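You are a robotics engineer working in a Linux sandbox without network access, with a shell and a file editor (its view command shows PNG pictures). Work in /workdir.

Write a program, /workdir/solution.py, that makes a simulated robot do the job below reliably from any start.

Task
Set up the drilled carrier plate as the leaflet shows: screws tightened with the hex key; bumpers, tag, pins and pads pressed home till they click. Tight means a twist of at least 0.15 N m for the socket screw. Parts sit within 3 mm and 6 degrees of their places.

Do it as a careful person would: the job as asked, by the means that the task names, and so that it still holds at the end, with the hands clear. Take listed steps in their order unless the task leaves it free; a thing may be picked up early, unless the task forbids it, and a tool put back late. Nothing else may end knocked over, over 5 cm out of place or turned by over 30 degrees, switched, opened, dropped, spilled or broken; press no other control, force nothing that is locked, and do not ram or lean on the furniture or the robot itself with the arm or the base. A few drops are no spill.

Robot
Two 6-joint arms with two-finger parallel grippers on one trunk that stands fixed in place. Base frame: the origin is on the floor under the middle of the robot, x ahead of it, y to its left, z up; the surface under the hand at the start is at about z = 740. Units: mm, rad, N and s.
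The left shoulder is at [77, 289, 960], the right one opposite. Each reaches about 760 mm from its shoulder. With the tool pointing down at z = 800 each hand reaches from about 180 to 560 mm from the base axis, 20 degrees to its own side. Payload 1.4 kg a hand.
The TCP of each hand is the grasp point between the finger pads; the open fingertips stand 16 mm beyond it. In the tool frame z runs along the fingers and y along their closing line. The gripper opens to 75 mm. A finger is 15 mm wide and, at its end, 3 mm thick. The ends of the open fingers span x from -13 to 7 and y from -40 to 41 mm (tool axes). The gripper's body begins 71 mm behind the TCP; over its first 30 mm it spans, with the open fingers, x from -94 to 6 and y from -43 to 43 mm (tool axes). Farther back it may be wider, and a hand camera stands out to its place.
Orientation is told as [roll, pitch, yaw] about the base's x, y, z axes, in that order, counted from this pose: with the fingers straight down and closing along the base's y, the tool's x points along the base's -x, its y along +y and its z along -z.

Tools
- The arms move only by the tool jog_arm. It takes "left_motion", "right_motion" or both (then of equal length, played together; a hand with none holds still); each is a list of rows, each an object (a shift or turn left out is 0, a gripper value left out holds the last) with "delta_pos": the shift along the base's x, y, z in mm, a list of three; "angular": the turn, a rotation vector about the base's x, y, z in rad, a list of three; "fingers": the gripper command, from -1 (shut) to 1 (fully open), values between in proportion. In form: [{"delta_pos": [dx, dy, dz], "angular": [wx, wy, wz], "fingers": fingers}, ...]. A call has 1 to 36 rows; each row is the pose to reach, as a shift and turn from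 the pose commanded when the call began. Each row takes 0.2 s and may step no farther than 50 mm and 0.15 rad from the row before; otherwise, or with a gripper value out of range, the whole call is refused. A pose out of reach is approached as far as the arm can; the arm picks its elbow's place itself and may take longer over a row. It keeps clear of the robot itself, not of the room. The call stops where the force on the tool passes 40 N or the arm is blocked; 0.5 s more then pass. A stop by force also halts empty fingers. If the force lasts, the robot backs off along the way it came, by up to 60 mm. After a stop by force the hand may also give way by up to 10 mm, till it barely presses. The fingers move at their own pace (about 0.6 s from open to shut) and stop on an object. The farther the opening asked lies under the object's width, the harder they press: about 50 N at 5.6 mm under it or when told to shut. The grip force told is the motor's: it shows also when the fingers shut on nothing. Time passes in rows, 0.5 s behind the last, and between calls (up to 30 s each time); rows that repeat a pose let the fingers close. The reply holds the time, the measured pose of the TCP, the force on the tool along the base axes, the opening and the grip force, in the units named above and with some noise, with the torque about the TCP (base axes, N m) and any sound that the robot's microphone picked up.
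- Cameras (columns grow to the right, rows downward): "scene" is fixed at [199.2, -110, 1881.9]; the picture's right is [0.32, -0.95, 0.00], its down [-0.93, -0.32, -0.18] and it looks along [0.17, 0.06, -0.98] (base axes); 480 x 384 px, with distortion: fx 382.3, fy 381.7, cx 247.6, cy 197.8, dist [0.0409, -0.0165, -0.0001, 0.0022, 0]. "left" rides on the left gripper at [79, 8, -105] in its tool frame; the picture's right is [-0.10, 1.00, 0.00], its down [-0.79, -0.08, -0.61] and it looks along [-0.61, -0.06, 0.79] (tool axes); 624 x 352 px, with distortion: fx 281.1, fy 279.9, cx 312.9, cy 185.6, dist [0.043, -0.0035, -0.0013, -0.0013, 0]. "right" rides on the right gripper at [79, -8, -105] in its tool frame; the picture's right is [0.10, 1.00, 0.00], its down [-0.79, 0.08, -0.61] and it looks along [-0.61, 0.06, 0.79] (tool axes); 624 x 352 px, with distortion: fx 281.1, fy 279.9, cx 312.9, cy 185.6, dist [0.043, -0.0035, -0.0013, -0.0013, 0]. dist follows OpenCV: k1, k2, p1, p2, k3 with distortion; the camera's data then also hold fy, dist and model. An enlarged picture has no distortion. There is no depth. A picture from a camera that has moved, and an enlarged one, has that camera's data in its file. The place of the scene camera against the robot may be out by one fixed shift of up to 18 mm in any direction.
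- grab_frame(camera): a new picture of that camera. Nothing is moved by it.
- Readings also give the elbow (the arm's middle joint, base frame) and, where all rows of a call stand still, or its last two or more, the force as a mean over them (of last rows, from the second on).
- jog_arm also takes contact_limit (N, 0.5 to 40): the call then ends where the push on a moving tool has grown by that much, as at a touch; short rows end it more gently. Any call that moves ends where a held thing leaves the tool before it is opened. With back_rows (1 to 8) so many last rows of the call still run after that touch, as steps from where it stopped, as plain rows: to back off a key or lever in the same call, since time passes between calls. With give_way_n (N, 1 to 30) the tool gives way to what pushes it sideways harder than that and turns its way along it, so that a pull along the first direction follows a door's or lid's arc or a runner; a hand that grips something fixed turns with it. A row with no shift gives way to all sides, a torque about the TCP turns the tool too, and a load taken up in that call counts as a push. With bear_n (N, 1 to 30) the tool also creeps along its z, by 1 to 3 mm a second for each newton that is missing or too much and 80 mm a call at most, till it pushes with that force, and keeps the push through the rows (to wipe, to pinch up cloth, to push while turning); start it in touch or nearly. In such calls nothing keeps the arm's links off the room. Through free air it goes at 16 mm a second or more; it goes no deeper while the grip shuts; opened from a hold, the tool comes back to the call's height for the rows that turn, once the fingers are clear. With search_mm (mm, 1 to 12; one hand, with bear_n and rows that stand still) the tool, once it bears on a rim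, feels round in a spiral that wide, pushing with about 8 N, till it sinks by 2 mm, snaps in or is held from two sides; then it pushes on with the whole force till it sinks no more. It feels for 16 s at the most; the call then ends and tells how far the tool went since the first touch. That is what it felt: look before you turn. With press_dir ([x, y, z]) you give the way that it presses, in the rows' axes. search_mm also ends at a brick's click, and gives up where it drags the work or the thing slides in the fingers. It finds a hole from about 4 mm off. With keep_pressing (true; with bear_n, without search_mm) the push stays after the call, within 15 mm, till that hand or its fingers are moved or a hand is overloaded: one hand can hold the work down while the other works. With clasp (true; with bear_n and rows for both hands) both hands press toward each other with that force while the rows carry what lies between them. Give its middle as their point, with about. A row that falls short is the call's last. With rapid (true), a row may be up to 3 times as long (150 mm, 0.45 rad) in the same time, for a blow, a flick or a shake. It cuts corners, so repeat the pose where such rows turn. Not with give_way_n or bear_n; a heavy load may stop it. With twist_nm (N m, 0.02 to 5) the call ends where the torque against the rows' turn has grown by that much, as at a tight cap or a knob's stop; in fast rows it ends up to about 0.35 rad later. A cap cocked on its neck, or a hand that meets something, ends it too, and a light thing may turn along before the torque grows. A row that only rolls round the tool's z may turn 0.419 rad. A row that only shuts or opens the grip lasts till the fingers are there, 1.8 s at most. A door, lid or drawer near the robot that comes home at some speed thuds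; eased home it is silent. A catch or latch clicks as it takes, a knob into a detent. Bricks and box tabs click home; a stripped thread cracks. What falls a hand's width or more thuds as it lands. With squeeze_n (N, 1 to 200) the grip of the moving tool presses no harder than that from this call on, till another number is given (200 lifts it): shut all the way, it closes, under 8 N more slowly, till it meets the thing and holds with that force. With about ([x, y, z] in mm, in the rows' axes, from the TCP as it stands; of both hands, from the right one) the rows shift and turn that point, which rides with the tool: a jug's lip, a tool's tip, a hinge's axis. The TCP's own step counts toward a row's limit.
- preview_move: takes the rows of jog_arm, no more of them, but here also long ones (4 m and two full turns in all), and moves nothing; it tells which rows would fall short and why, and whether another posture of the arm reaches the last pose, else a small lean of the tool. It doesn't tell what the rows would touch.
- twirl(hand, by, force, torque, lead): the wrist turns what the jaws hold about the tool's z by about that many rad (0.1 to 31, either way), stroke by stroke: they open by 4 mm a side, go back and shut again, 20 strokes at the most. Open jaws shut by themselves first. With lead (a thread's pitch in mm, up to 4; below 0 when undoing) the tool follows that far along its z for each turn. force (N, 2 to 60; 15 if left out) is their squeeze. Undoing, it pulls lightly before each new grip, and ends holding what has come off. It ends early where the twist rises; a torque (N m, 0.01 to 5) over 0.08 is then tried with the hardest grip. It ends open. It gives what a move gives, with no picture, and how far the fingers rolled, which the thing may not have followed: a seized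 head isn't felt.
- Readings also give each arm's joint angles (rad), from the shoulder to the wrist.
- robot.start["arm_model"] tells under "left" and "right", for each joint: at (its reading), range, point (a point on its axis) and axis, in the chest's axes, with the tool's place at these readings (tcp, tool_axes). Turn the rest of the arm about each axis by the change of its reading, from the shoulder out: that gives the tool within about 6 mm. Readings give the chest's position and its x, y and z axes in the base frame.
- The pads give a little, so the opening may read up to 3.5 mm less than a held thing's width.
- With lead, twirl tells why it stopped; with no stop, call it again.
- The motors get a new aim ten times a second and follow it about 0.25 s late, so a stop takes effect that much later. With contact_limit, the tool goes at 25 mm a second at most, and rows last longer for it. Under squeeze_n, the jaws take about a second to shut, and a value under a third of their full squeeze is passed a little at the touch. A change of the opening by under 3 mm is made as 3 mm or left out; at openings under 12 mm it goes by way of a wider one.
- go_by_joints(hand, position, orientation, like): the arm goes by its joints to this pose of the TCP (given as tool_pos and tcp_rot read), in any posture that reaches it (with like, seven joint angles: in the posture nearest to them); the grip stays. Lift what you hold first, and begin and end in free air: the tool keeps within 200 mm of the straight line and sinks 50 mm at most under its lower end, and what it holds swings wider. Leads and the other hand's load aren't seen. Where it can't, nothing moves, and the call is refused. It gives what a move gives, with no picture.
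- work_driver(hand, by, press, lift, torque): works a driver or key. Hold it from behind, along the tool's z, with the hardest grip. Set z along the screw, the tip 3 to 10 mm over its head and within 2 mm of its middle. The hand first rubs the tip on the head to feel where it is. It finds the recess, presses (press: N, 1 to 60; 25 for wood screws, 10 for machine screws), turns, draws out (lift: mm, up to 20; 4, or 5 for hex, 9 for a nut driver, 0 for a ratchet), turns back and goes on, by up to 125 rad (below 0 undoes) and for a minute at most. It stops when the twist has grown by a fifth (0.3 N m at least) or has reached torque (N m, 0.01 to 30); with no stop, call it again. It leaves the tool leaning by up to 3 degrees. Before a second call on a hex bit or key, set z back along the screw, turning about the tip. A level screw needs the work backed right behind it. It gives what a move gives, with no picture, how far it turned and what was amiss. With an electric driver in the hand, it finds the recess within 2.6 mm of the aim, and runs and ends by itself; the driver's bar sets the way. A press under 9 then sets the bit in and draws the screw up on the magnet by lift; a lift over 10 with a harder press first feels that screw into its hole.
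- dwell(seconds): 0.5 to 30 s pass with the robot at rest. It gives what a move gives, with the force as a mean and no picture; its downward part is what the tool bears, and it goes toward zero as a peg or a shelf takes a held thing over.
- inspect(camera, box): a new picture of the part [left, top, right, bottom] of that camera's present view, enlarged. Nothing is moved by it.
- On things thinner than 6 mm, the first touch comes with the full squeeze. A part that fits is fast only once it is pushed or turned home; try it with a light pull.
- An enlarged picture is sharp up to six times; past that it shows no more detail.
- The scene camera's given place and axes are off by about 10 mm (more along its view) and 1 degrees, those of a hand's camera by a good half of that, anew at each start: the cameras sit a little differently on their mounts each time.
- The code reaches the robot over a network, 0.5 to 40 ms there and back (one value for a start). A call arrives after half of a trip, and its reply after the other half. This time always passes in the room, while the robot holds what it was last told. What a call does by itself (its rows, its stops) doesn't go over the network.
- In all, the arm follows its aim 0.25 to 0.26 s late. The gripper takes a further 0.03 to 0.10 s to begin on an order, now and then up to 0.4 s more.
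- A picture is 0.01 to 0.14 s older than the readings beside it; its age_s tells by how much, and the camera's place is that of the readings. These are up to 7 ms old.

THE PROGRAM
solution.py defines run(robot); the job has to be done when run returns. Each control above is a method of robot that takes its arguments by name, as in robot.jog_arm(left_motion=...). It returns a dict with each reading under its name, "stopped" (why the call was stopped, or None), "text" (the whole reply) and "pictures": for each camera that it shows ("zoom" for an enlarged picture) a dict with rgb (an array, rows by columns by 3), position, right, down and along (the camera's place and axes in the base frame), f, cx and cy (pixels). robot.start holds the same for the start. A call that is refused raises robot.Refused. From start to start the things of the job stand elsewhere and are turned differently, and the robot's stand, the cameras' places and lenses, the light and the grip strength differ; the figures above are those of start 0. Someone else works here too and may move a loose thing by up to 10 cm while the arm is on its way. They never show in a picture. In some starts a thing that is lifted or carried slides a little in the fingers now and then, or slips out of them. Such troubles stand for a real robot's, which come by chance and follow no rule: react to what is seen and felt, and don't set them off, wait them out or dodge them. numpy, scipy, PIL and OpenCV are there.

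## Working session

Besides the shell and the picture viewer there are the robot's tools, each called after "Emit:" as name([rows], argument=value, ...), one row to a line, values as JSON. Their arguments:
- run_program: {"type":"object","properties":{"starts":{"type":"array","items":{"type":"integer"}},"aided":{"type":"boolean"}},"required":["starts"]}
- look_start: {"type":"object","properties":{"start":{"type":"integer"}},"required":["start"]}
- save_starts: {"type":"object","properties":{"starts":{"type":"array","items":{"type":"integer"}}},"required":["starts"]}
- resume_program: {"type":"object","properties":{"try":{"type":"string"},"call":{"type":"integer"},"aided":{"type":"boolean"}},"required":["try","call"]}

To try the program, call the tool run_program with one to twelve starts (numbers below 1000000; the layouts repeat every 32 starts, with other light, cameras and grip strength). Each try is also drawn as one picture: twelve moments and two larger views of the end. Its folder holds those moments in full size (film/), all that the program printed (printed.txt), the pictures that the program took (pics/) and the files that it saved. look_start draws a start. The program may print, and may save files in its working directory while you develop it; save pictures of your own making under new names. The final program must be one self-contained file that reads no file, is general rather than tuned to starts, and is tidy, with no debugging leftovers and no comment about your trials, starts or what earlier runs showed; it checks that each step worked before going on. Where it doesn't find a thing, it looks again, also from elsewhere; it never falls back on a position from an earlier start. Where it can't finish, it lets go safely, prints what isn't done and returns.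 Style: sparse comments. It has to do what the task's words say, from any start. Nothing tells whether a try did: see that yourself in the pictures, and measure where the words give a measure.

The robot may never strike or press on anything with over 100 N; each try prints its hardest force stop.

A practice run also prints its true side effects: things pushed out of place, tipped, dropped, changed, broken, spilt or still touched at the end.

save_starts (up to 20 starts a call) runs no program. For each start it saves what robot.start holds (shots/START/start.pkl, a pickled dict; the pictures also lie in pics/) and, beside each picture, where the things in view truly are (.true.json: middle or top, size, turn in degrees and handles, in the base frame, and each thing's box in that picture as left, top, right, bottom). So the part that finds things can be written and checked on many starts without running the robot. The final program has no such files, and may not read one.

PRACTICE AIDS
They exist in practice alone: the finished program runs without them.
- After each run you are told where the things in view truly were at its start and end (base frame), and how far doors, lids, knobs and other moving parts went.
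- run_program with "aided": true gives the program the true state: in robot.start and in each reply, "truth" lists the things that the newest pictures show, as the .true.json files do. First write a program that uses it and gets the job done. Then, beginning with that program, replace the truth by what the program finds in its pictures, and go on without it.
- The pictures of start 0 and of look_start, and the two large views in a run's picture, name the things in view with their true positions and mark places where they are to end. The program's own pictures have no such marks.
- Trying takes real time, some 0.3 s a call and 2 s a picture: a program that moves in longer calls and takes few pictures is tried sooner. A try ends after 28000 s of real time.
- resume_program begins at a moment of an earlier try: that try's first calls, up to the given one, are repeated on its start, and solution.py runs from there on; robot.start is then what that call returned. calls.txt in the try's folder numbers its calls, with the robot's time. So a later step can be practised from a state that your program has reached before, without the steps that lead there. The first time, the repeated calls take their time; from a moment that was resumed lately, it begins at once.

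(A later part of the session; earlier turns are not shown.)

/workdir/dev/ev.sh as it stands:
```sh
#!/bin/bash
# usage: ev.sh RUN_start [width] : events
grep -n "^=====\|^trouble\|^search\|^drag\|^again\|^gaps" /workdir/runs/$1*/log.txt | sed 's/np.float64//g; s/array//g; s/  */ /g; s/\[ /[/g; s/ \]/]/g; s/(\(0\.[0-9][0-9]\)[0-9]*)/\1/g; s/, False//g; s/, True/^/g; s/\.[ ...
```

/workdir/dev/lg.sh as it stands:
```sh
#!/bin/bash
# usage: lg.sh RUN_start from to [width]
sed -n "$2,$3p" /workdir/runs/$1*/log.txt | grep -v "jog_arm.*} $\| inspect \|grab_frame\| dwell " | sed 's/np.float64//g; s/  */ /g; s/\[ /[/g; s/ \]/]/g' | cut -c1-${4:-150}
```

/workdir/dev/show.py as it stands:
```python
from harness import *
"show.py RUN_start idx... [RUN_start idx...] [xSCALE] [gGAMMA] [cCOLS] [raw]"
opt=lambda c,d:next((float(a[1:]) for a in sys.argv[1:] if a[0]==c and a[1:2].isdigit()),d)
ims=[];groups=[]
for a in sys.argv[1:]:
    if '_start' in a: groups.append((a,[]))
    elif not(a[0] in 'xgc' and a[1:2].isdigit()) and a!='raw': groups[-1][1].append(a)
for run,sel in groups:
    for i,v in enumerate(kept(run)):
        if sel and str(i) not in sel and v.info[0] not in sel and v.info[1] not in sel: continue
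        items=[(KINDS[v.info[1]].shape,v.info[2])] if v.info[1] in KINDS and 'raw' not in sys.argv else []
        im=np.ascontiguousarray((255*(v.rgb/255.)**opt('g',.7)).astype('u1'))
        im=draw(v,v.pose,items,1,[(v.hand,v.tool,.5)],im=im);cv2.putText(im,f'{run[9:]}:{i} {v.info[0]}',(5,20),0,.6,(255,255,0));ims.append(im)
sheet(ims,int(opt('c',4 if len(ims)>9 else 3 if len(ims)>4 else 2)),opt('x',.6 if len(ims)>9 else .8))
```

Emit:
run_program(starts=[160,162,166,168,172,173,177,178,179,182,183,185])

```text
start 160: the program ran to its end; ended at 2352 s after 1165 calls; force stops 0; side effects: none; picture: runs/031_start160/film.png
truly, at the start (base frame, mm): tall rest post middle [414.0, 237.0, 776.0], turned -124.0 degrees; tall rest post middle [291.0, 165.0, 776.0], turned 169.0 degrees; short rest post middle [289.0, 355.0, 766.0], turned 116.0 degrees; short rest post middle [275.0, 302.0, 766.0], turned -35.0 degrees; end guide middle [464.0, -449.0, 749.0], turned -19.0 degrees; end guide middle [655.0, -388.0, 749.0], turned 153.0 degrees; rest pad middle [597.0, -49.0, 747.0], turned 4.0 degrees; rest pad middle [496.0, -142.0, 747.0], turned 91.0 degrees; rest pad middle [340.0, -182.0, 755.0], turned 68.0 degrees; rest pad middle [279.0, -227.0, 747.0], turned -113.0 degrees; thin locating pin middle [407.0, 338.0, 792.0], turned -89.0 degrees; thick locating pin middle [350.0, 500.0, 752.0], turned 113.0 degrees; round data tag middle [442.0, 457.0, 751.0], turned 156.0 degrees; corner bumper middle [413.0, -359.0, 757.0], turned 11.0 degrees; corner bumper middle [498.0, -195.0, 749.0], turned 140.0 degrees; corner bumper middle [572.0, -209.0, 749.0], turned -111.0 degrees
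truly, at the end (base frame, mm): tall rest post middle [470.0, 271.0, 750.0], turned -98.0 degrees; tall rest post middle [291.0, 165.0, 776.0], turned 169.0 degrees; short rest post middle [289.0, 355.0, 766.0], turned 116.0 degrees; short rest post middle [275.0, 302.0, 766.0], turned -35.0 degrees; end guide middle [470.0, 228.0, 777.0], turned 81.0 degrees; end guide middle [435.0, -18.0, 777.0], turned -98.0 degrees; rest pad middle [597.0, -49.0, 747.0], turned 4.0 degrees; rest pad middle [496.0, -142.0, 747.0], turned 91.0 degrees; rest pad middle [381.0, -100.0, 761.0], turned 31.0 degrees; thin locating pin middle [408.0, 359.0, 792.0], turned -83.0 degrees; thick locating pin middle [350.0, 500.0, 752.0], turned 113.0 degrees; round data tag middle [405.0, 138.0, 770.0], turned 146.0 degrees; corner bumper middle [365.0, -18.0, 777.0], turned 22.0 degrees; corner bumper middle [504.0, -38.0, 777.0], turned 67.0 degrees; corner bumper middle [572.0, -209.0, 749.0], turned -111.0 degrees; corner bumper middle [403.0, 247.0, 777.0], turned 100.0 degrees
survey t 188 []
the end guide is not where it was
corner 4 is not seen
the black post is not where it was
the bumper is not where it was
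the bumper is not where it was
the bumper is not where it was
the bumper is not where it was
the bumper is not where it was
the bumper is not where it was
the thin pin is not where it was
ABORT
t 2352 calls 1165 cpu 348

start 162: the program ran to its end; ended at 1462 s after 957 calls; force stops 0; side effects: none; picture: runs/031_start162/film.png
truly, at the start (base frame, mm): tall rest post middle [378.0, 228.0, 776.0], turned -94.0 degrees; tall rest post middle [348.0, 35.0, 776.0], turned -137.0 degrees; short rest post middle [350.0, 307.0, 766.0], turned -11.0 degrees; short rest post middle [352.0, 172.0, 766.0], turned -82.0 degrees; end guide middle [466.0, -428.0, 749.0], turned -17.0 degrees; end guide middle [578.0, -262.0, 749.0], turned -5.0 degrees; rest pad middle [362.0, -438.0, 747.0], turned -135.0 degrees; rest pad middle [485.0, -209.0, 755.0], turned -102.0 degrees; rest pad middle [332.0, -243.0, 747.0], turned -134.0 degrees; rest pad middle [545.0, -152.0, 747.0], turned 98.0 degrees; thin locating pin middle [465.0, 347.0, 792.0], turned -85.0 degrees; thick locating pin middle [308.0, 351.0, 752.0], turned 86.0 degrees; round data tag middle [333.0, 120.0, 751.0], turned -125.0 degrees; corner bumper middle [323.0, -55.0, 749.0], turned 33.0 degrees; corner bumper middle [612.0, -148.0, 749.0], turned 43.0 degrees; corner bumper middle [724.0, -324.0, 749.0], turned 57.0 degrees
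truly, at the end (base frame, mm): tall rest post middle [548.0, 130.0, 790.0], turned -80.0 degrees; tall rest post middle [548.0, -30.0, 790.0], turned -79.0 degrees; short rest post middle [452.0, 14.0, 781.0], turned -44.0 degrees; end guide middle [500.0, -74.0, 777.0], turned -90.0 degrees; end guide middle [500.0, 174.0, 777.0], turned 90.0 degrees; rest pad middle [452.0, 130.0, 806.0], turned -76.0 degrees; rest pad middle [452.0, 14.0, 806.0], turned -125.0 degrees; rest pad middle [548.0, -30.0, 826.0], turned -103.0 degrees; rest pad middle [548.0, 130.0, 826.0], turned 143.0 degrees; thin locating pin middle [504.0, 90.0, 799.0], turned -90.0 degrees; thick locating pin middle [504.0, 10.0, 799.0], turned 59.0 degrees; round data tag middle [448.0, 76.0, 770.0], turned -111.0 degrees; corner bumper middle [430.0, 184.0, 777.0], turned 31.0 degrees; corner bumper middle [570.0, -84.0, 777.0], turned 43.0 degrees; corner bumper middle [570.0, 184.0, 777.0], turned 40.0 degrees; corner bumper middle [430.0, -84.0, 777.0], turned 87.0 degrees
survey t 183 []
The plate is set up.
t 1462 calls 957 cpu 143

start 166: the program ran to its end; ended at 1590 s after 1060 calls; force stops 0; side effects: none; picture: runs/031_start166/film.png
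truly, at the start (base frame, mm): tall rest post middle [342.0, 475.0, 776.0], turned 178.0 degrees; tall rest post middle [253.0, 222.0, 776.0], turned -108.0 degrees; short rest post middle [571.0, 260.0, 766.0], turned -168.0 degrees; short rest post middle [466.0, 361.0, 766.0], turned 89.0 degrees; end guide middle [540.0, -204.0, 749.0], turned 171.0 degrees; end guide middle [545.0, -62.0, 749.0], turned 24.0 degrees; rest pad middle [558.0, -345.0, 747.0], turned 113.0 degrees; rest pad middle [244.0, -271.0, 747.0], turned -131.0 degrees; rest pad middle [226.0, -114.0, 747.0], turned -81.0 degrees; thin locating pin middle [347.0, 359.0, 792.0], turned -88.0 degrees; thick locating pin middle [436.0, 508.0, 752.0], turned 7.0 degrees; round data tag middle [323.0, 528.0, 751.0], turned -136.0 degrees; corner bumper middle [472.0, -108.0, 749.0], turned -54.0 degrees; corner bumper middle [268.0, -32.0, 749.0], turned 32.0 degrees; corner bumper middle [533.0, 187.0, 749.0], turned 70.0 degrees; corner bumper middle [384.0, -239.0, 757.0], turned 125.0 degrees
truly, at the end (base frame, mm): tall rest post middle [448.0, 20.0, 790.0], turned 162.0 degrees; tall rest post middle [447.0, 179.0, 790.0], turned -111.0 degrees; short rest post middle [351.0, 179.0, 781.0], turned 162.0 degrees; short rest post middle [352.0, 63.0, 781.0], turned 166.0 degrees; end guide middle [400.0, -25.0, 777.0], turned -90.0 degrees; end guide middle [399.0, 223.0, 777.0], turned 90.0 degrees; rest pad middle [448.0, 20.0, 826.0], turned -120.0 degrees; rest pad middle [447.0, 179.0, 826.0], turned 155.0 degrees; rest pad middle [352.0, 63.0, 806.0], turned -88.0 degrees; rest pad middle [351.0, 179.0, 806.0], turned -35.0 degrees; thin locating pin middle [403.0, 140.0,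 799.0], turned -96.0 degrees; thick locating pin middle [403.0, 60.0, 799.0], turned 137.0 degrees; round data tag middle [347.0, 125.0, 769.0], turned 164.0 degrees; corner bumper middle [469.0, 234.0, 777.0], turned -42.0 degrees; corner bumper middle [470.0, -34.0, 777.0], turned -73.0 degrees; corner bumper middle [329.0, 233.0, 777.0], turned 24.0 degrees
survey t 254 []
the end guide is not where it was
The plate is set up.
t 1590 calls 1060 cpu 154

start 168: the program ran to its end; ended at 1689 s after 1084 calls; force stops 0; side effects: none; picture: runs/031_start168/film.png
truly, at the start (base frame, mm): tall rest post middle [413.0, 245.0, 776.0], turned 91.0 degrees; tall rest post middle [712.0, 87.0, 776.0], turned -88.0 degrees; short rest post middle [395.0, 119.0, 766.0], turned 1.0 degrees; short rest post middle [352.0, 261.0, 766.0], turned -108.0 degrees; end guide middle [497.0, -401.0, 749.0], turned -102.0 degrees; end guide middle [733.0, -219.0, 749.0], turned -11.0 degrees; rest pad middle [662.0, -183.0, 747.0], turned 75.0 degrees; rest pad middle [621.0, -103.0, 747.0], turned -19.0 degrees; rest pad middle [433.0, 45.0, 747.0], turned 54.0 degrees; rest pad middle [426.0, -48.0, 747.0], turned 7.0 degrees; thin locating pin middle [493.0, 357.0, 792.0], turned -89.0 degrees; thick locating pin middle [407.0, 545.0, 752.0], turned 21.0 degrees; round data tag middle [360.0, 341.0, 751.0], turned -179.0 degrees; corner bumper middle [684.0, -54.0, 749.0], turned -38.0 degrees; corner bumper middle [352.0, 38.0, 749.0], turned 133.0 degrees; corner bumper middle [359.0, -105.0, 749.0], turned 133.0 degrees
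truly, at the end (base frame, mm): tall rest post middle [598.0, 181.0, 790.0], turned 32.0 degrees; tall rest post middle [599.0, 21.0, 790.0], turned -67.0 degrees; end guide middle [550.0, 225.0, 777.0], turned 90.0 degrees; end guide middle [551.0, -23.0, 777.0], turned -90.0 degrees; rest pad middle [599.0, 21.0, 826.0], turned 79.0 degrees; rest pad middle [598.0, 181.0, 826.0], turned -33.0 degrees; rest pad middle [503.0, 64.0, 806.0], turned 54.0 degrees; rest pad middle [502.0, 180.0, 806.0], turned 8.0 degrees; thin locating pin middle [554.0, 141.0, 799.0], turned -84.0 degrees; thick locating pin middle [555.0, 61.0, 799.0], turned 151.0 degrees; round data tag middle [498.0, 126.0, 770.0], turned -164.0 degrees; corner bumper middle [621.0, -33.0, 777.0], turned -47.0 degrees; corner bumper middle [620.0, 235.0, 777.0], turned 134.0 degrees; corner bumper middle [480.0, 234.0, 777.0], turned 105.0 degrees; corner bumper middle [481.0, -34.0, 777.0], turned -31.0 degrees; blue parts block middle [493.0, 357.0, 750.0], turned -89.0 degrees
survey t 156 []
the screw is not where it was
the gold post is not where it was
the pad has turned in the fingers
The plate is set up.
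t 1689 calls 1084 cpu 134

start 172: the program ran to its end; ended at 1658 s after 1090 calls; force stops 0; side effects: none; picture: runs/031_start172/film.png
truly, at the start (base frame, mm): tall rest post middle [298.0, 431.0, 776.0], turned -177.0 degrees; tall rest post middle [498.0, 394.0, 750.0], turned 155.0 degrees; short rest post middle [288.0, 89.0, 766.0], turned -155.0 degrees; short rest post middle [606.0, 198.0, 766.0], turned 31.0 degrees; end guide middle [615.0, -341.0, 749.0], turned -81.0 degrees; end guide middle [548.0, -410.0, 749.0], turned 167.0 degrees; rest pad middle [287.0, -419.0, 747.0], turned -13.0 degrees; rest pad middle [476.0, -455.0, 747.0], turned 17.0 degrees; rest pad middle [583.0, -85.0, 747.0], turned 73.0 degrees; rest pad middle [285.0, -225.0, 747.0], turned 38.0 degrees; thin locating pin middle [405.0, 280.0, 792.0], turned -90.0 degrees; thick locating pin middle [506.0, 267.0, 752.0], turned -99.0 degrees; round data tag middle [291.0, 305.0, 751.0], turned 71.0 degrees; corner bumper middle [306.0, -93.0, 749.0], turned 131.0 degrees; corner bumper middle [421.0, -206.0, 757.0], turned 52.0 degrees; corner bumper middle [586.0, -267.0, 749.0], turned -142.0 degrees
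truly, at the end (base frame, mm): tall rest post middle [498.0, 80.0, 790.0], turned -146.0 degrees; tall rest post middle [497.0, -80.0, 790.0], turned -33.0 degrees; end guide middle [450.0, 124.0, 777.0], turned 90.0 degrees; end guide middle [449.0, -124.0, 777.0], turned -90.0 degrees; rest pad middle [497.0, -80.0, 826.0], turned -87.0 degrees; rest pad middle [402.0, 80.0, 806.0], turned 16.0 degrees; rest pad middle [498.0, 80.0, 826.0], turned 28.0 degrees; rest pad middle [402.0, -36.0, 806.0], turned 114.0 degrees; thin locating pin middle [454.0, 40.0, 799.0], turned -89.0 degrees; thick locating pin middle [453.0, -40.0, 799.0], turned 105.0 degrees; round data tag middle [398.0, 26.0, 770.0], turned 42.0 degrees; corner bumper middle [380.0, 134.0, 777.0], turned 133.0 degrees; corner bumper middle [379.0, -134.0, 777.0], turned 50.0 degrees; corner bumper middle [520.0, 134.0, 777.0], turned -94.0 degrees; corner bumper middle [519.0, -134.0, 777.0], turned -104.0 degrees; socket screw middle [450.0, 129.0, 777.0], turned -43.0 degrees
survey t 181 []
the screw does not go in at left
The plate is set up.
t 1658 calls 1090 cpu 149

start 173: the program ran to its end; ended at 1526 s after 1001 calls; force stops 0; side effects: none; picture: runs/031_start173/film.png
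truly, at the start (base frame, mm): tall rest post middle [338.0, 333.0, 776.0], turned -74.0 degrees; tall rest post middle [341.0, 437.0, 776.0], turned -88.0 degrees; short rest post middle [333.0, 124.0, 766.0], turned -179.0 degrees; short rest post middle [352.0, 39.0, 766.0], turned 118.0 degrees; end guide middle [640.0, -128.0, 749.0], turned 103.0 degrees; end guide middle [447.0, -473.0, 749.0], turned 72.0 degrees; rest pad middle [568.0, -201.0, 747.0], turned 33.0 degrees; rest pad middle [331.0, -28.0, 747.0], turned -46.0 degrees; rest pad middle [350.0, -106.0, 747.0], turned 9.0 degrees; rest pad middle [615.0, -417.0, 747.0], turned -55.0 degrees; thin locating pin middle [455.0, 330.0, 792.0], turned -90.0 degrees; thick locating pin middle [566.0, 310.0, 752.0], turned 88.0 degrees; round data tag middle [511.0, 425.0, 751.0], turned 130.0 degrees; corner bumper middle [330.0, -225.0, 749.0], turned 87.0 degrees; corner bumper middle [661.0, -214.0, 749.0], turned -118.0 degrees; corner bumper middle [682.0, -292.0, 749.0], turned 4.0 degrees
truly, at the end (base frame, mm): tall rest post middle [547.0, 130.0, 790.0], turned 3.0 degrees; tall rest post middle [547.0, -30.0, 790.0], turned -87.0 degrees; short rest post middle [452.0, 14.0, 781.0], turned -177.0 degrees; short rest post middle [451.0, 130.0, 781.0], turned 90.0 degrees; end guide middle [500.0, 174.0, 777.0], turned 90.0 degrees; end guide middle [500.0, -74.0, 777.0], turned -90.0 degrees; rest pad middle [547.0, -30.0, 826.0], turned 35.0 degrees; rest pad middle [452.0, 14.0, 806.0], turned -134.0 degrees; rest pad middle [451.0, 130.0, 806.0], turned -6.0 degrees; rest pad middle [547.0, 130.0, 826.0], turned -53.0 degrees; thin locating pin middle [503.0, 90.0, 799.0], turned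 -58.0 degrees; thick locating pin middle [503.0, 10.0, 799.0], turned -2.0 degrees; round data tag middle [447.0, 76.0, 770.0], turned 41.0 degrees; corner bumper middle [430.0, -84.0, 777.0], turned 89.0 degrees; corner bumper middle [570.0, -84.0, 777.0], turned -131.0 degrees; corner bumper middle [569.0, 184.0, 777.0], turned -115.0 degrees
survey t 157 []
The plate is set up.
t 1526 calls 1001 cpu 119

start 177: the program ran to its end; ended at 1645 s after 1083 calls; force stops 0; side effects: none; picture: runs/031_start177/film.png
truly, at the start (base frame, mm): tall rest post middle [370.0, 190.0, 776.0], turned -87.0 degrees; tall rest post middle [512.0, 470.0, 776.0], turned 168.0 degrees; short rest post middle [442.0, 490.0, 766.0], turned 32.0 degrees; short rest post middle [348.0, -66.0, 766.0], turned -103.0 degrees; end guide middle [575.0, -153.0, 749.0], turned -8.0 degrees; end guide middle [554.0, -399.0, 749.0], turned 92.0 degrees; rest pad middle [589.0, -278.0, 747.0], turned -134.0 degrees; rest pad middle [404.0, -189.0, 755.0], turned 171.0 degrees; rest pad middle [327.0, -171.0, 747.0], turned 46.0 degrees; rest pad middle [702.0, -357.0, 747.0], turned 103.0 degrees; thin locating pin middle [455.0, 330.0, 792.0], turned -90.0 degrees; thick locating pin middle [335.0, 288.0, 752.0], turned -137.0 degrees; round data tag middle [306.0, 120.0, 751.0], turned -17.0 degrees; corner bumper middle [487.0, -269.0, 757.0], turned -169.0 degrees; corner bumper middle [672.0, -132.0, 749.0], turned -42.0 degrees; corner bumper middle [314.0, -253.0, 749.0], turned 15.0 degrees
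truly, at the end (base frame, mm): tall rest post middle [547.0, 130.0, 790.0], turned -150.0 degrees; tall rest post middle [547.0, -31.0, 790.0], turned 134.0 degrees; end guide middle [499.0, 173.0, 777.0], turned 90.0 degrees; end guide middle [499.0, -75.0, 777.0], turned -90.0 degrees; rest pad middle [452.0, 130.0, 806.0], turned -123.0 degrees; rest pad middle [451.0, 13.0, 806.0], turned 167.0 degrees; rest pad middle [547.0, -31.0, 826.0], turned 88.0 degrees; rest pad middle [547.0, 130.0, 826.0], turned 134.0 degrees; thin locating pin middle [503.0, 90.0, 799.0], turned -90.0 degrees; thick locating pin middle [503.0, 10.0, 799.0], turned 59.0 degrees; round data tag middle [447.0, 76.0, 770.0], turned 54.0 degrees; corner bumper middle [429.0, -84.0, 777.0], turned -171.0 degrees; corner bumper middle [570.0, 183.0, 777.0], turned -45.0 degrees; corner bumper middle [430.0, 184.0, 777.0], turned -14.0 degrees; corner bumper middle [569.0, -85.0, 777.0], turned -72.0 degrees; socket screw middle [499.0, -79.0, 777.0], turned -148.0 degrees
survey t 174 []
the screw has turned in the fingers
the bumper has turned in the fingers
The plate is set up.
t 1645 calls 1083 cpu 140

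start 178: the program ran to its end; ended at 1489 s after 1002 calls; force stops 0; side effects: none; picture: runs/031_start178/film.png
truly, at the start (base frame, mm): tall rest post middle [513.0, 357.0, 776.0], turned 92.0 degrees; tall rest post middle [464.0, 520.0, 776.0], turned -72.0 degrees; short rest post middle [458.0, 334.0, 766.0], turned -24.0 degrees; short rest post middle [222.0, 248.0, 766.0], turned -3.0 degrees; end guide middle [620.0, -223.0, 749.0], turned 73.0 degrees; end guide middle [535.0, 0.0, 749.0], turned -41.0 degrees; rest pad middle [239.0, 5.0, 747.0], turned 142.0 degrees; rest pad middle [249.0, 92.0, 747.0], turned -108.0 degrees; rest pad middle [225.0, -182.0, 747.0], turned -62.0 degrees; rest pad middle [292.0, -137.0, 755.0], turned -64.0 degrees; thin locating pin middle [329.0, 421.0, 792.0], turned -91.0 degrees; thick locating pin middle [226.0, 172.0, 752.0], turned -91.0 degrees; round data tag middle [281.0, 203.0, 751.0], turned 164.0 degrees; corner bumper middle [461.0, -262.0, 749.0], turned -29.0 degrees; corner bumper middle [527.0, 66.0, 749.0], turned 74.0 degrees; corner bumper middle [579.0, -155.0, 749.0], turned -155.0 degrees
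truly, at the end (base frame, mm): tall rest post middle [448.0, 230.0, 790.0], turned 123.0 degrees; tall rest post middle [448.0, 70.0, 790.0], turned -131.0 degrees; short rest post middle [352.0, 114.0, 781.0], turned -23.0 degrees; end guide middle [399.0, 274.0, 777.0], turned 90.0 degrees; end guide middle [400.0, 26.0, 777.0], turned -90.0 degrees; rest pad middle [352.0, 114.0, 806.0], turned 127.0 degrees; rest pad middle [448.0, 230.0, 826.0], turned -62.0 degrees; rest pad middle [448.0, 70.0, 826.0], turned -32.0 degrees; rest pad middle [352.0, 230.0, 806.0], turned -94.0 degrees; thin locating pin middle [404.0, 190.0, 799.0], turned -97.0 degrees; thick locating pin middle [403.0, 110.0, 799.0], turned -180.0 degrees; round data tag middle [348.0, 176.0, 770.0], turned 165.0 degrees; corner bumper middle [470.0, 16.0, 777.0], turned -13.0 degrees; corner bumper middle [470.0, 284.0, 777.0], turned 75.0 degrees; corner bumper middle [330.0, 16.0, 777.0], turned 121.0 degrees; corner bumper middle [330.0, 284.0, 777.0], turned -155.0 degrees
survey t 154 []
the bumper is not where it was
The plate is set up.
t 1489 calls 1002 cpu 120

start 179: the program ran to its end; ended at 1556 s after 1031 calls; force stops 0; side effects: none; picture: runs/031_start179/film.png
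truly, at the start (base frame, mm): tall rest post middle [302.0, 434.0, 776.0], turned 11.0 degrees; tall rest post middle [299.0, 367.0, 776.0], turned -23.0 degrees; short rest post middle [371.0, 471.0, 766.0], turned -161.0 degrees; short rest post middle [329.0, 236.0, 766.0], turned -153.0 degrees; end guide middle [611.0, 1.0, 749.0], turned -170.0 degrees; end guide middle [279.0, -108.0, 749.0], turned -1.0 degrees; rest pad middle [548.0, -98.0, 747.0], turned 114.0 degrees; rest pad middle [306.0, 59.0, 747.0], turned 147.0 degrees; rest pad middle [416.0, -404.0, 747.0], turned 96.0 degrees; rest pad middle [419.0, -197.0, 755.0], turned 151.0 degrees; thin locating pin middle [410.0, 351.0, 792.0], turned -90.0 degrees; thick locating pin middle [469.0, 576.0, 752.0], turned 4.0 degrees; round data tag middle [584.0, 231.0, 751.0], turned -111.0 degrees; corner bumper middle [290.0, -215.0, 749.0], turned -95.0 degrees; corner bumper middle [531.0, -257.0, 749.0], turned 14.0 degrees; corner bumper middle [346.0, -236.0, 757.0], turned -164.0 degrees
truly, at the end (base frame, mm): tall rest post middle [497.0, 180.0, 790.0], turned 11.0 degrees; tall rest post middle [497.0, 20.0, 790.0], turned -11.0 degrees; end guide middle [449.0, -24.0, 777.0], turned -90.0 degrees; end guide middle [449.0, 224.0, 777.0], turned 90.0 degrees; rest pad middle [497.0, 180.0, 826.0], turned 159.0 degrees; rest pad middle [401.0, 180.0, 806.0], turned -153.0 degrees; rest pad middle [497.0, 20.0, 826.0], turned 21.0 degrees; rest pad middle [401.0, 64.0, 806.0], turned 151.0 degrees; thin locating pin middle [453.0, 140.0, 799.0], turned -90.0 degrees; thick locating pin middle [453.0, 60.0, 799.0], turned 164.0 degrees; round data tag middle [397.0, 126.0, 769.0],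 turned -7.0 degrees; corner bumper middle [519.0, -34.0, 777.0], turned 177.0 degrees; corner bumper middle [379.0, 234.0, 777.0], turned 105.0 degrees; corner bumper middle [379.0, -34.0, 777.0], turned -164.0 degrees; corner bumper middle [519.0, 234.0, 777.0], turned -18.0 degrees; socket screw middle [449.0, -29.0, 777.0], turned 171.0 degrees
survey t 155 []
the end guide is not where it was
the black post is not where it was
The plate is set up.
t 1556 calls 1031 cpu 120

start 182: the program ran to its end; ended at 1845 s after 1150 calls; force stops 0; side effects: none; picture: runs/031_start182/film.png
truly, at the start (base frame, mm): tall rest post middle [635.0, 140.0, 776.0], turned 157.0 degrees; tall rest post middle [659.0, 461.0, 776.0], turned 78.0 degrees; short rest post middle [325.0, 470.0, 766.0], turned -36.0 degrees; short rest post middle [359.0, 351.0, 766.0], turned -118.0 degrees; end guide middle [341.0, -82.0, 749.0], turned 110.0 degrees; end guide middle [660.0, -299.0, 749.0], turned -40.0 degrees; rest pad middle [363.0, -425.0, 747.0], turned 131.0 degrees; rest pad middle [330.0, -201.0, 747.0], turned -63.0 degrees; rest pad middle [450.0, -327.0, 755.0], turned 89.0 degrees; rest pad middle [322.0, -267.0, 747.0], turned 55.0 degrees; thin locating pin middle [469.0, 320.0, 792.0], turned -89.0 degrees; thick locating pin middle [427.0, 492.0, 752.0], turned 130.0 degrees; round data tag middle [318.0, 234.0, 751.0], turned 56.0 degrees; corner bumper middle [659.0, 35.0, 749.0], turned -43.0 degrees; corner bumper middle [453.0, -165.0, 757.0], turned -162.0 degrees; corner bumper middle [645.0, -416.0, 749.0], turned -34.0 degrees
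truly, at the end (base frame, mm): tall rest post middle [547.0, 130.0, 790.0], turned 113.0 degrees; tall rest post middle [548.0, -31.0, 790.0], turned 48.0 degrees; short rest post middle [452.0, 129.0, 781.0], turned -66.0 degrees; short rest post middle [452.0, 13.0, 781.0], turned -118.0 degrees; end guide middle [499.0, 173.0, 777.0], turned 90.0 degrees; end guide middle [500.0, -75.0, 777.0], turned -90.0 degrees; rest pad middle [547.0, 130.0, 826.0], turned 117.0 degrees; rest pad middle [452.0, 129.0, 806.0], turned -5.0 degrees; rest pad middle [452.0, 13.0, 806.0], turned 72.0 degrees; rest pad middle [548.0, -31.0, 826.0], turned 101.0 degrees; thin locating pin middle [503.0, 90.0, 799.0], turned -89.0 degrees; thick locating pin middle [503.0, 9.0, 799.0], turned 59.0 degrees; round data tag middle [448.0, 76.0, 770.0], turned 56.0 degrees; corner bumper middle [569.0, 184.0, 777.0], turned -13.0 degrees; corner bumper middle [430.0, -84.0, 777.0], turned -165.0 degrees; corner bumper middle [429.0, 184.0, 777.0], turned -11.0 degrees
survey t 200 []
the screw does not go in at left
stopped in row 1 (right hand): the held thing left the tool; the commanded pose is now the measured one
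the hex key is not where it was
the hex key is out of reach
the hex key is out of reach
the hex key is out of reach
the hex key is out of reach
the hex key is out of reach
the hex key is out of reach
the bumper is not where it was
Not done: screw at left, screw at right.
t 1845 calls 1150 cpu 186

start 183: the program ran to its end; ended at 1600 s after 998 calls; force stops 0; side effects: none; picture: runs/031_start183/film.png
truly, at the start (base frame, mm): tall rest post middle [518.0, 438.0, 776.0], turned 48.0 degrees; tall rest post middle [685.0, 311.0, 776.0], turned 85.0 degrees; short rest post middle [398.0, 392.0, 766.0], turned 96.0 degrees; short rest post middle [664.0, -4.0, 766.0], turned -138.0 degrees; end guide middle [640.0, -197.0, 749.0], turned -1.0 degrees; end guide middle [628.0, -432.0, 749.0], turned -128.0 degrees; rest pad middle [422.0, -459.0, 747.0], turned 93.0 degrees; rest pad middle [325.0, -311.0, 747.0], turned -1.0 degrees; rest pad middle [368.0, -8.0, 747.0], turned 97.0 degrees; rest pad middle [549.0, -287.0, 747.0], turned -76.0 degrees; thin locating pin middle [456.0, 274.0, 792.0], turned -91.0 degrees; thick locating pin middle [368.0, 91.0, 752.0], turned 102.0 degrees; round data tag middle [333.0, 386.0, 751.0], turned 107.0 degrees; corner bumper middle [562.0, -222.0, 749.0], turned -75.0 degrees; corner bumper middle [538.0, -375.0, 749.0], turned 87.0 degrees; corner bumper middle [392.0, -261.0, 757.0], turned -54.0 degrees
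truly, at the end (base frame, mm): tall rest post middle [547.0, 80.0, 790.0], turned 64.0 degrees; tall rest post middle [547.0, -80.0, 790.0], turned 71.0 degrees; short rest post middle [451.0, -36.0, 781.0], turned 97.0 degrees; end guide middle [499.0, 124.0, 777.0], turned 90.0 degrees; end guide middle [500.0, -124.0, 777.0], turned -90.0 degrees; rest pad middle [451.0, 80.0, 806.0], turned 96.0 degrees; rest pad middle [451.0, -36.0, 806.0], turned 0.0 degrees; rest pad middle [547.0, 80.0, 826.0], turned 85.0 degrees; rest pad middle [547.0, -80.0, 826.0], turned -77.0 degrees; thin locating pin middle [503.0, 40.0, 799.0], turned -90.0 degrees; thick locating pin middle [504.0, -40.0, 799.0], turned 135.0 degrees; round data tag middle [448.0, 26.0, 770.0], turned 123.0 degrees; corner bumper middle [429.0, 134.0, 777.0], turned -60.0 degrees; corner bumper middle [570.0, -134.0, 777.0], turned 87.0 degrees; corner bumper middle [430.0, -134.0, 777.0], turned -53.0 degrees; corner bumper middle [569.0, 134.0, 777.0], turned -56.0 degrees
survey t 187 []
the end guide is not where it was
The plate is set up.
t 1600 calls 998 cpu 153

start 185: the program ran to its end; ended at 1848 s after 1110 calls; force stops 0; side effects: none; picture: runs/031_start185/film.png
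truly, at the start (base frame, mm): tall rest post middle [590.0, 186.0, 776.0], turned -123.0 degrees; tall rest post middle [489.0, 384.0, 750.0], turned -56.0 degrees; short rest post middle [377.0, 470.0, 766.0], turned -162.0 degrees; short rest post middle [281.0, 499.0, 766.0], turned -42.0 degrees; end guide middle [540.0, -210.0, 749.0], turned -145.0 degrees; end guide middle [698.0, -300.0, 749.0], turned 16.0 degrees; rest pad middle [302.0, 24.0, 747.0], turned -38.0 degrees; rest pad middle [434.0, -472.0, 747.0], turned 45.0 degrees; rest pad middle [552.0, -300.0, 747.0], turned -108.0 degrees; rest pad middle [624.0, -416.0, 747.0], turned 114.0 degrees; thin locating pin middle [379.0, 331.0, 792.0], turned -90.0 degrees; thick locating pin middle [349.0, 230.0, 752.0], turned -2.0 degrees; round data tag middle [428.0, 479.0, 751.0], turned 102.0 degrees; corner bumper middle [273.0, -214.0, 749.0], turned 30.0 degrees; corner bumper middle [582.0, -29.0, 749.0], turned 37.0 degrees; corner bumper middle [321.0, -34.0, 749.0], turned 35.0 degrees
truly, at the end (base frame, mm): tall rest post middle [498.0, 130.0, 790.0], turned -107.0 degrees; tall rest post middle [489.0, 384.0, 750.0], turned -56.0 degrees; short rest post middle [401.0, 130.0, 781.0], turned 168.0 degrees; short rest post middle [402.0, 14.0, 781.0], turned -41.0 degrees; end guide middle [450.0, -74.0, 777.0], turned -90.0 degrees; end guide middle [449.0, 174.0, 777.0], turned 90.0 degrees; rest pad middle [401.0, 130.0, 806.0], turned -80.0 degrees; rest pad middle [402.0, 14.0, 806.0], turned 151.0 degrees; rest pad middle [498.0, 130.0, 826.0], turned -74.0 degrees; rest pad middle [624.0, -416.0, 747.0], turned 114.0 degrees; thin locating pin middle [454.0, 90.0, 799.0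], turned -90.0 degrees; thick locating pin middle [454.0, 10.0, 799.0], turned 122.0 degrees; round data tag middle [398.0, 76.0, 770.0], turned 103.0 degrees; corner bumper middle [380.0, -84.0, 777.0], turned 1.0 degrees; corner bumper middle [380.0, 184.0, 777.0], turned 84.0 degrees; corner bumper middle [520.0, 184.0, 777.0], turned 37.0 degrees
survey t 190 []
the black post is not where it was
the black post is not where it was
the black post is not where it was
the black post is not where it was
the black post is not where it was
the black post is not where it was
the black post is not where it was
the black post is not where it was
Not done: black post at C, pad at C.
t 1848 calls 1110 cpu 200
```

```bash
cd /workdir/dev; ./ev.sh 031_start160 230; echo; ./ev.sh 031_start185 200 | tail -36
```

```text
95:===== left end guide [(right, 50, 0), (left, 50, 0)] lean 0.0 3.02 t 188.2
175:===== right end guide [(right, 50, 30)] lean 30.0 2.56 t 244.0
181:trouble the end guide is not where it was
191:search [654.31 -404.71 750.] [] [(end guide, ([592, -328, 749.01]), 0.85)]
192:===== right end guide [(right, 50, 15)] lean 15.0 1.68 t 265.8
250:===== right screw [(left, 7.8, 8), (right^, 13, 39)] lean 0.0 7.04 t 299.3
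337:===== left screw [(right, 7.8, 25), (left^, 13, 55)] lean 0.0 8.06 t 361.8
562:gaps [6.5 5.99 5.28 4.62 3.87 3.24 2.59 1.88 1.19 0.52 0.15]
701:gaps [6.5 6. 5.42 4.81 4.11 3.45 2.79 2.09 1.36 0.74 0.2]
922:===== tag tag [(left, 28, 0)] lean 0.0 0.98 t 894.9
991:===== corner 4 bumper [(right, 28, 0)] lean 0.0 0.08 t 927.3
1010:===== corner 4 bumper [] lean 0.69 0.0 t 946.0
1025:trouble corner 4 is not seen
1035:===== corner 4 bumper [] lean 0.86 0.0 t 968.1
1080:===== rough black post [(left, 20, 4)] lean 0 100.34 t 996.9
1086:trouble the black post is not where it was
1096:search [427.67 228.54 778.] [] [(gold post, ([289, 297, 765.99]), 0.59), (black post, ([301, 158, 775.99]), 0.60), (thin pin, ([423, 329, 791.99]), 0.65), (black post, ([442, 260, 782.98]), 0.61)]
1123:===== corner 3 bumper [(left, 28, 0)] lean 0.0 0.08 t 1100.7
1153:trouble the bumper is not where it was
1163:search [277.43 -92.49 750.] [pad] [(bumper, ([278, -90, 749.]), 0.71), (pad, ([382, -100, 752.]), 0.75)]
1225:===== corner 3 bumper [(left, 28, 0)] lean 0.0 0.08 t 1292.5
1255:trouble the bumper is not where it was
1265:search [274.1 -95.06 750.] [pad] [(pad, ([378, -108.8 , 752.]), 0.69), (bumper, ([273, -93, 749.]), 0.91)]
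1327:===== corner 3 bumper [(left, 28, 0)] lean 0.0 0.11 t 1481.8
1357:trouble the bumper is not where it was
1367:search [271.86 -95.45 750.] [pad] [(pad, ([386, -106, 752.01]), 0.87), (bumper, ([272, -93, 748.99]), 0.95)]
1417:===== corner 3 bumper [(left, 28, 0)] lean 0.0 0.11 t 1641.5
1447:trouble the bumper is not where it was
1457:search [272.08 -95.32 750.] [pad] [(pad, ([386, -106, 752.01]), 0.87), (bumper, ([272, -93, 749.]), 0.98)]
1511:===== corner 3 bumper [(left, 28, 0)] lean 0.0 0.4 t 1805.1
1541:trouble the bumper is not where it was
1551:search [271.9 -95.7 750.] [pad] [(pad, ([386, -106, 752.01]), 0.87), (bumper, ([272, -93, 749.01]), 0.97)]
1603:===== corner 3 bumper [(left, 28, 0)] lean 0.0 0.11 t 1962.9
1633:trouble the bumper is not where it was
1643:search [272.4 -95.53 750.] [pad] [(pad, ([386, -106, 752.01]), 0.87), (bumper, ([272, -93, 749.01]), 0.92)]
1695:===== corner 3 bumper [(left, 28, 0)] lean 0.0 0.11 t 2131.1
1716:===== corner 3 bumper [] lean 0.88 0.0 t 2147.0
1760:===== corner 2 bumper [(right, 28, 0)] lean 0.0 0.46 t 2167.7
1825:===== thin thin pin [(left, 20, 1)] lean 0.0 0.09 t 2208.0
1831:trouble the thin pin is not where it was
1841:search [423.64 329.54 770.] [pad] [(gold post, ([289, 297, 765.99]), 0.59), (gold post, ([305, 349, 771.07]), 0.59), (black post, ([453.3 , 261, 769.98]), 0.93), (thin pin, ([425, 350, 791.43]), 0.73)]

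1079:===== corner 1 bumper [(left, 28, 0)] lean 0.0 0.08 t 959.3
1139:===== corner 2 bumper [(right, 28, 30)] lean 30.0 1.36 t 997.5
1231:===== corner 3 bumper [(right, 28, 30)] lean 30.0 1.43 t 1049.6
1293:===== thin thin pin [(left, 20, 0)] lean 0.0 0.07 t 1087.3
1356:===== thick thick pin [(left, 16, 15), (right^, 24, 66), (left^, 24, 80)] lean 0.0 10.6 t 1126.0
1477:===== E gold post [(left, 20, 15)] lean 15.0 0.22 t 1216.2
1533:===== D gold post [(left, 20, 15)] lean 15.0 0.25 t 1248.2
1630:===== C black post [(left, 20, 45), (right^, 20, 69)] lean 15.0 8.28 t 1297.9
1639:trouble the black post is not where it was
1649:search [474.62 393.12 750.] [] [(black post, ([472.9 , 392, 750.01]), 0.95)]
1650:===== C black post [(left, 20, 45), (right^, 20, 69)] lean 15.0 8.28 t 1321.8
1659:trouble the black post is not where it was
1669:search [474.91 393.48 750.] [] [(black post, ([472, 392, 750.02]), 0.90)]
1670:===== C black post [(left, 20, 45), (right^, 20, 69)] lean 15.0 8.28 t 1344.5
1679:trouble the black post is not where it was
1689:search [473.97 394.14 750.] [black post] []
1732:===== A black post [(left, 20, 15)] lean 15.0 0.24 t 1474.3
1753:===== A black post [] lean 13.94 0.11 t 1488.8
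1809:===== C black post [(left, 20, 45), (right^, 20, 69)] lean 15.0 8.28 t 1547.5
1818:trouble the black post is not where it was
1828:search [474.93 392.89 750.] [] [(black post, ([472, 392, 750.01]), 0.97)]
1829:===== C black post [(left, 20, 45), (right^, 20, 69)] lean 15.0 8.28 t 1568.3
1838:trouble the black post is not where it was
1848:search [474.29 394.62 750.] [] [(black post, ([472, 392, 750.03]), 0.94)]
1849:===== C black post [(left, 20, 45), (right^, 20, 69)] lean 15.0 8.28 t 1592.0
1858:trouble the black post is not where it was
1868:search [475.03 393.18 750.] [] [(black post, ([472, 392, 750.02]), 0.94)]
1869:===== C black post [(left, 20, 45), (right^, 20, 69)] lean 15.0 8.28 t 1615.1
1878:trouble the black post is not where it was
1888:search [474.65 394.38 750.] [] [(black post, ([473, 392, 750.01]), 0.96)]
1889:===== C black post [(left, 20, 45), (right^, 20, 69)] lean 15.0 8.28 t 1640.9
1898:trouble the black post is not where it was
1908:search [474.97 393.32 750.] [black post] []
1939:===== D pad [(left, 24, 0)] lean 0.0 0.53 t 1729.7
2000:===== E pad [(right, 24, 0)] lean 0.0 0.77 t 1763.8
2063:===== A pad [(right, 24, 38)] lean 38.0 3.11 t 1803.3
```

```bash
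cd /workdir/dev; ./ev.sh 031_start182 200 | head -30
```

```text
96:===== left end guide [(left, 50, 0)] lean 0.0 0.83 t 199.8
156:===== right end guide [(right, 50, 38), (right, 50, 15)] lean 15.0 5.62 t 234.3
244:===== left screw [(left, 13, 23)] lean 60.0 8.56 t 306.0
265:===== left screw [] lean 60.21 6.26 t 325.1
507:trouble the screw does not go in at left
528:===== right screw [(right, 13, 38)] lean 45.0 4.49 t 499.8
589:again right 0.0
619:===== left screw [(left, 7.8, 22), (right^, 13, 43)] lean 45.0 10.41 t 564.9
875:gaps [6.5 5.82 5.15 4.43 3.9 3.17 2.64 1.92 1.33 0.61 0.24]
943:trouble stopped in row 1 (right hand): the held thing left the tool; the commanded pose is now the measured one
963:search [506.8 -74.4 778.] [] [(bumper, ([457.1 , -160, 756.97]), 0.89)]
1079:gaps [5.26 4.7 3.99 3.34 2.73 2.07 1.37 0.83 0.14]
1108:trouble the hex key is not where it was
1118:search [675.81 346.48 789.] [] [(black post, ([659, 470, 775.98]), 0.75), (hex key, ([671, 346, 794.98]), 0.81)]
1143:trouble the hex key is out of reach
1145:trouble the hex key is out of reach
1147:trouble the hex key is out of reach
1149:trouble the hex key is out of reach
1151:trouble the hex key is out of reach
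1153:trouble the hex key is out of reach
1156:===== tag tag [(left, 28, 0)] lean 0.0 0.98 t 1184.7
1218:===== corner 4 bumper [(right, 28, 0)] lean 0.0 0.08 t 1215.7
1280:===== corner 2 bumper [(right, 28, 30)] lean 30.0 1.37 t 1252.5
1342:===== corner 3 bumper [(right, 28, 38)] lean 38.0 2.66 t 1289.5
1347:trouble the bumper is not where it was
1357:search [650.38 -410.82 750.] [] [(bumper, ([717, -391, 749.02]), 0.96)]
1358:===== corner 1 bumper [(left, 28, 45)] lean 45.0 5.8 t 1312.3
1478:===== corner 3 bumper [(right, 28, 45)] lean 45.0 4.73 t 1359.1
1593:===== thin thin pin [(left, 20, 15)] lean 15.0 0.19 t 1407.3
1663:===== thick thick pin [(left, 24, 1), (right^, 24, 51)] lean 15.0 5.31 t 1451.7
```

```bash
cd /workdir/dev; export OMP_NUM_THREADS=1 OPENBLAS_NUM_THREADS=1; sed -n 991,1096p ../runs/031_start160/log.txt | grep -v " inspect \|grab_frame\|jog_arm.*} $" | sed 's/np.float64//g; s/  */ /g; s/\[ /[/g; s/ \]/]/g' | cut -c1-170; bash lg.sh 031_start160 1123 1153; bash lg.sh 031_start185 1630 1640;  bash lg.sh 031_start182 1079 1145 220
```

```text
===== corner 4 bumper [('right', False, 28, 0)] lean 0.0 0.08 t 927.3
[v121 examine]
examine bumper 0.84 0.92 112 [1.38 -0.33 1.26] [-0.18 0.16]
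[v122 examine]
examine bumper 0.83 0.92 94 [0.05 0.16 0.72] [-0.04 0.12]
miss [0.32 -0. 0.14 0.12 0.11 -0.13]
closed 28.4 28 21.7 [-0.49 0.68 -2.46 -0.48 -0.01 -0.31]
slid 0.56 91 0.6 89
held bumper 0.56 91 [-1.68 2.48 1.11 0.24 -0.63 -0.02]
[v123 held]
===== corner 4 bumper [] lean 0.69 0.0 t 946.0
slid 0.1 70 0.7 68
held bumper 0.7 68 [0.78 -2.26 6.68 0.26 1.48 0.1]
[v124 held]
plate 0.1 483 [-1.45 0. -3.89 0.34 -0.14 0.08]
[v125 wide]
held bumper 0.69 68 [0.05 -0.02 -0.05 -0.16 -0.06 -0.04]
[v126 held]
plate 0.15 563 [-12.91 -11.76 0.13 0.28 0.97 -2.64]
[v127 wide]
trouble corner 4 is not seen
534 dwell 952.2 w3.0 c107 {'seconds': 0.7} 
plate again 54.94 8.05
===== corner 4 bumper [] lean 0.86 0.0 t 968.1
held bumper 0.72 67 [0.01 0.01 0.05 -0.02 -0.44 -0.]
[v128 held]
plate 0.71 544 [-0.63 0.64 0.62 0.01 0.08 -0.]
[v129 wide]
bearings [0.65 -0.64 -0.62 -0.01 -0.08 0.]
held bumper 0.73 66 [0.02 -0.03 0.03 -0.01 -0.22 -0.]
[v130 held]
plate 0.71 471 [-0.61 0.53 -0.35 -0.07 0.08 0.06]
[v131 wide]
hover [-0.86 -0.58 17.42] [0. 0. 0.]
settled [1.08 0.08 16.13]
touch [-0.1 -0.95 11.61]
push 2 [-0.04 -0.9 10.82] [0.03 0.16] F [0.6 -0.1 1.5] 24.1
push 4 [1.68 0.33 8.71] [-0.52 0.07] F [0.5 0.9 3.4] 24.1
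push 7 [2.09 0.17 6.98] [-0.6 0.19] F [-1.5 0.5 3.1] 24.1
push 8 [2.29 0.33 5.53] [-0.67 0.09] F [0.3 1.4 4.4] 24.1
557 jog_arm 992.5 w7.1 c111 {'right_motion': 3} heard: snap
push 12 [3.05 0.4 -1.41] [-0.83 0.17] F [2.2 2.8 10.3] 26.3
pressed 16 heard: snap [3.05 0.4 -1.41]
push 0 [2. -0.2 -1.84] [-0.68 0.14] F [1.7 1.9 -1.] 26.3
plate 0.76 458 [0.68 -0.47 0.15 0.11 -0.09 0.02]
[v132 seated]
seated 0.83 92 0.9 [-0.22 -0.05 -0.6 -0.03 -0.35 0.]
CK seat call 562 t 996.9 cpu 111
===== rough black post [('left', False, 20, 4)] lean 0 100.34 t 996.9
[v133 examine]
examine black post 0.05 -0.88 139 [-1.24 -1.69 0.36] [-0.09 -0.]
trouble the black post is not where it was
566 dwell 1009.8 w2.1 c113 {'seconds': 0.7} 
doubtful [('black post', array([446., 260., 771.]), (0.6), 0.22), ('black post', array([450., 259., 772.]), (0.59), 0.22), ('black post', array([446., 260., 771.]), (0.6)
search [427.67 228.54 778.] [] [('gold post', array([289.61, 297.05, 765.99]), (0.5981087646743827)), ('black post', array([301.97, 158.57, 775.99]), (0.6015988007643782)
===== corner 3 bumper [('left', False, 28, 0)] lean 0.0 0.08 t 1100.7
[v134 examine]
examine bumper 0.67 0.81 112 [-5.39 2.51 -1.18] [-0.15 -0.02]
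[v135 examine]
examine bumper 0.62 0.81 112 [-0.53 -0.6 -0.29] [-0.2 -0.06]
held up 26.2
[v136 examine]
examine bumper 0.58 0.81 112 [0.28 -0.88 0.52] [0.37 -0.09]
held up 25.98
[v137 examine]
examine bumper 0.58 0.81 112 [0.4 -0.48 0.57] [0.38 -0.16]
held up 25.2
[v138 examine]
examine bumper 0.59 0.81 112 [-0.64 -1.03 0.21] [0.27 -0.18]
held up 24.83
trouble the bumper is not where it was
===== C black post [('left', False, 20, 45), ('right', True, 20, 69)] lean 15.0 8.28 t 1297.9
[v190 examine]
examine black post 0.35 0.56 112 [1.83 0.33 -0.46] [46.71 33.18]
[v191 examine]
examine black post 0.25 -0.1 82 [0. -0.42 0.54] [46.65 33.26]
trouble the black post is not where it was
gaps [5.26 4.7 3.99 3.34 2.73 2.07 1.37 0.83 0.14]
key left 38.94
[v112 examine]
examine hex key 0.68 0.86 270 [-2.43 -0.7 1.19] [-0.07 -0.38]
[v113 examine]
examine hex key 0.57 0.46 283 [3.37 -2.61 -0.01] [-0.45 -2.]
miss [-0.21 -0.74 0.59 0. 0.15 0.17]
closed 17.1 72 57.3 [-0. 0.71 -0.73 -0.01 -0.17 -0.21]
held up -0.89
[v114 examine]
examine hex key 0.11 -0.5 255 [0.65 -0.17 0.23] [0.19 0.59]
trouble the hex key is not where it was
doubtful [('hex key', array([672., 347., 795.]), (0.81), 0.34), ('hex key', array([673., 349., 791.]), (0.76), 0.3), ('hex key', array([673., 349., 791.]), (0.71), 0.3), ('hex key', array([673., 349., 791.]), (0.76), 0.3
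search [675.81 346.48 789.] [] [('black post', array([659.43, 470.41, 775.98]), (0.751327985236997)), ('hex key', array([671.56, 346.79, 794.98]), (0.8113088966621271))]
doubtful []
doubtful [('hex key', array([672., 347., 795.]), (0.8), 0.3)]
doubtful [('hex key', array([670., 344., 795.]), (0.82), 0.27), ('hex key', array([670., 344., 795.]), (0.82), 0.27)]
trouble the hex key is out of reach
trouble the hex key is out of reach
```

```bash
cd /workdir/dev; export OMP_NUM_THREADS=1 OPENBLAS_NUM_THREADS=1; python show.py 031_start160 121 122 123 124 125 127 134 135 133 c3 x0.6; cp ../v/a.png ../v/b.png; python show.py 031_start185 190 191 c2 x0.9; cp ../v/a.png ../v/c.png;  python show.py 031_start182 112 113 114 c2 x0.9
```

```text
(no output)
```

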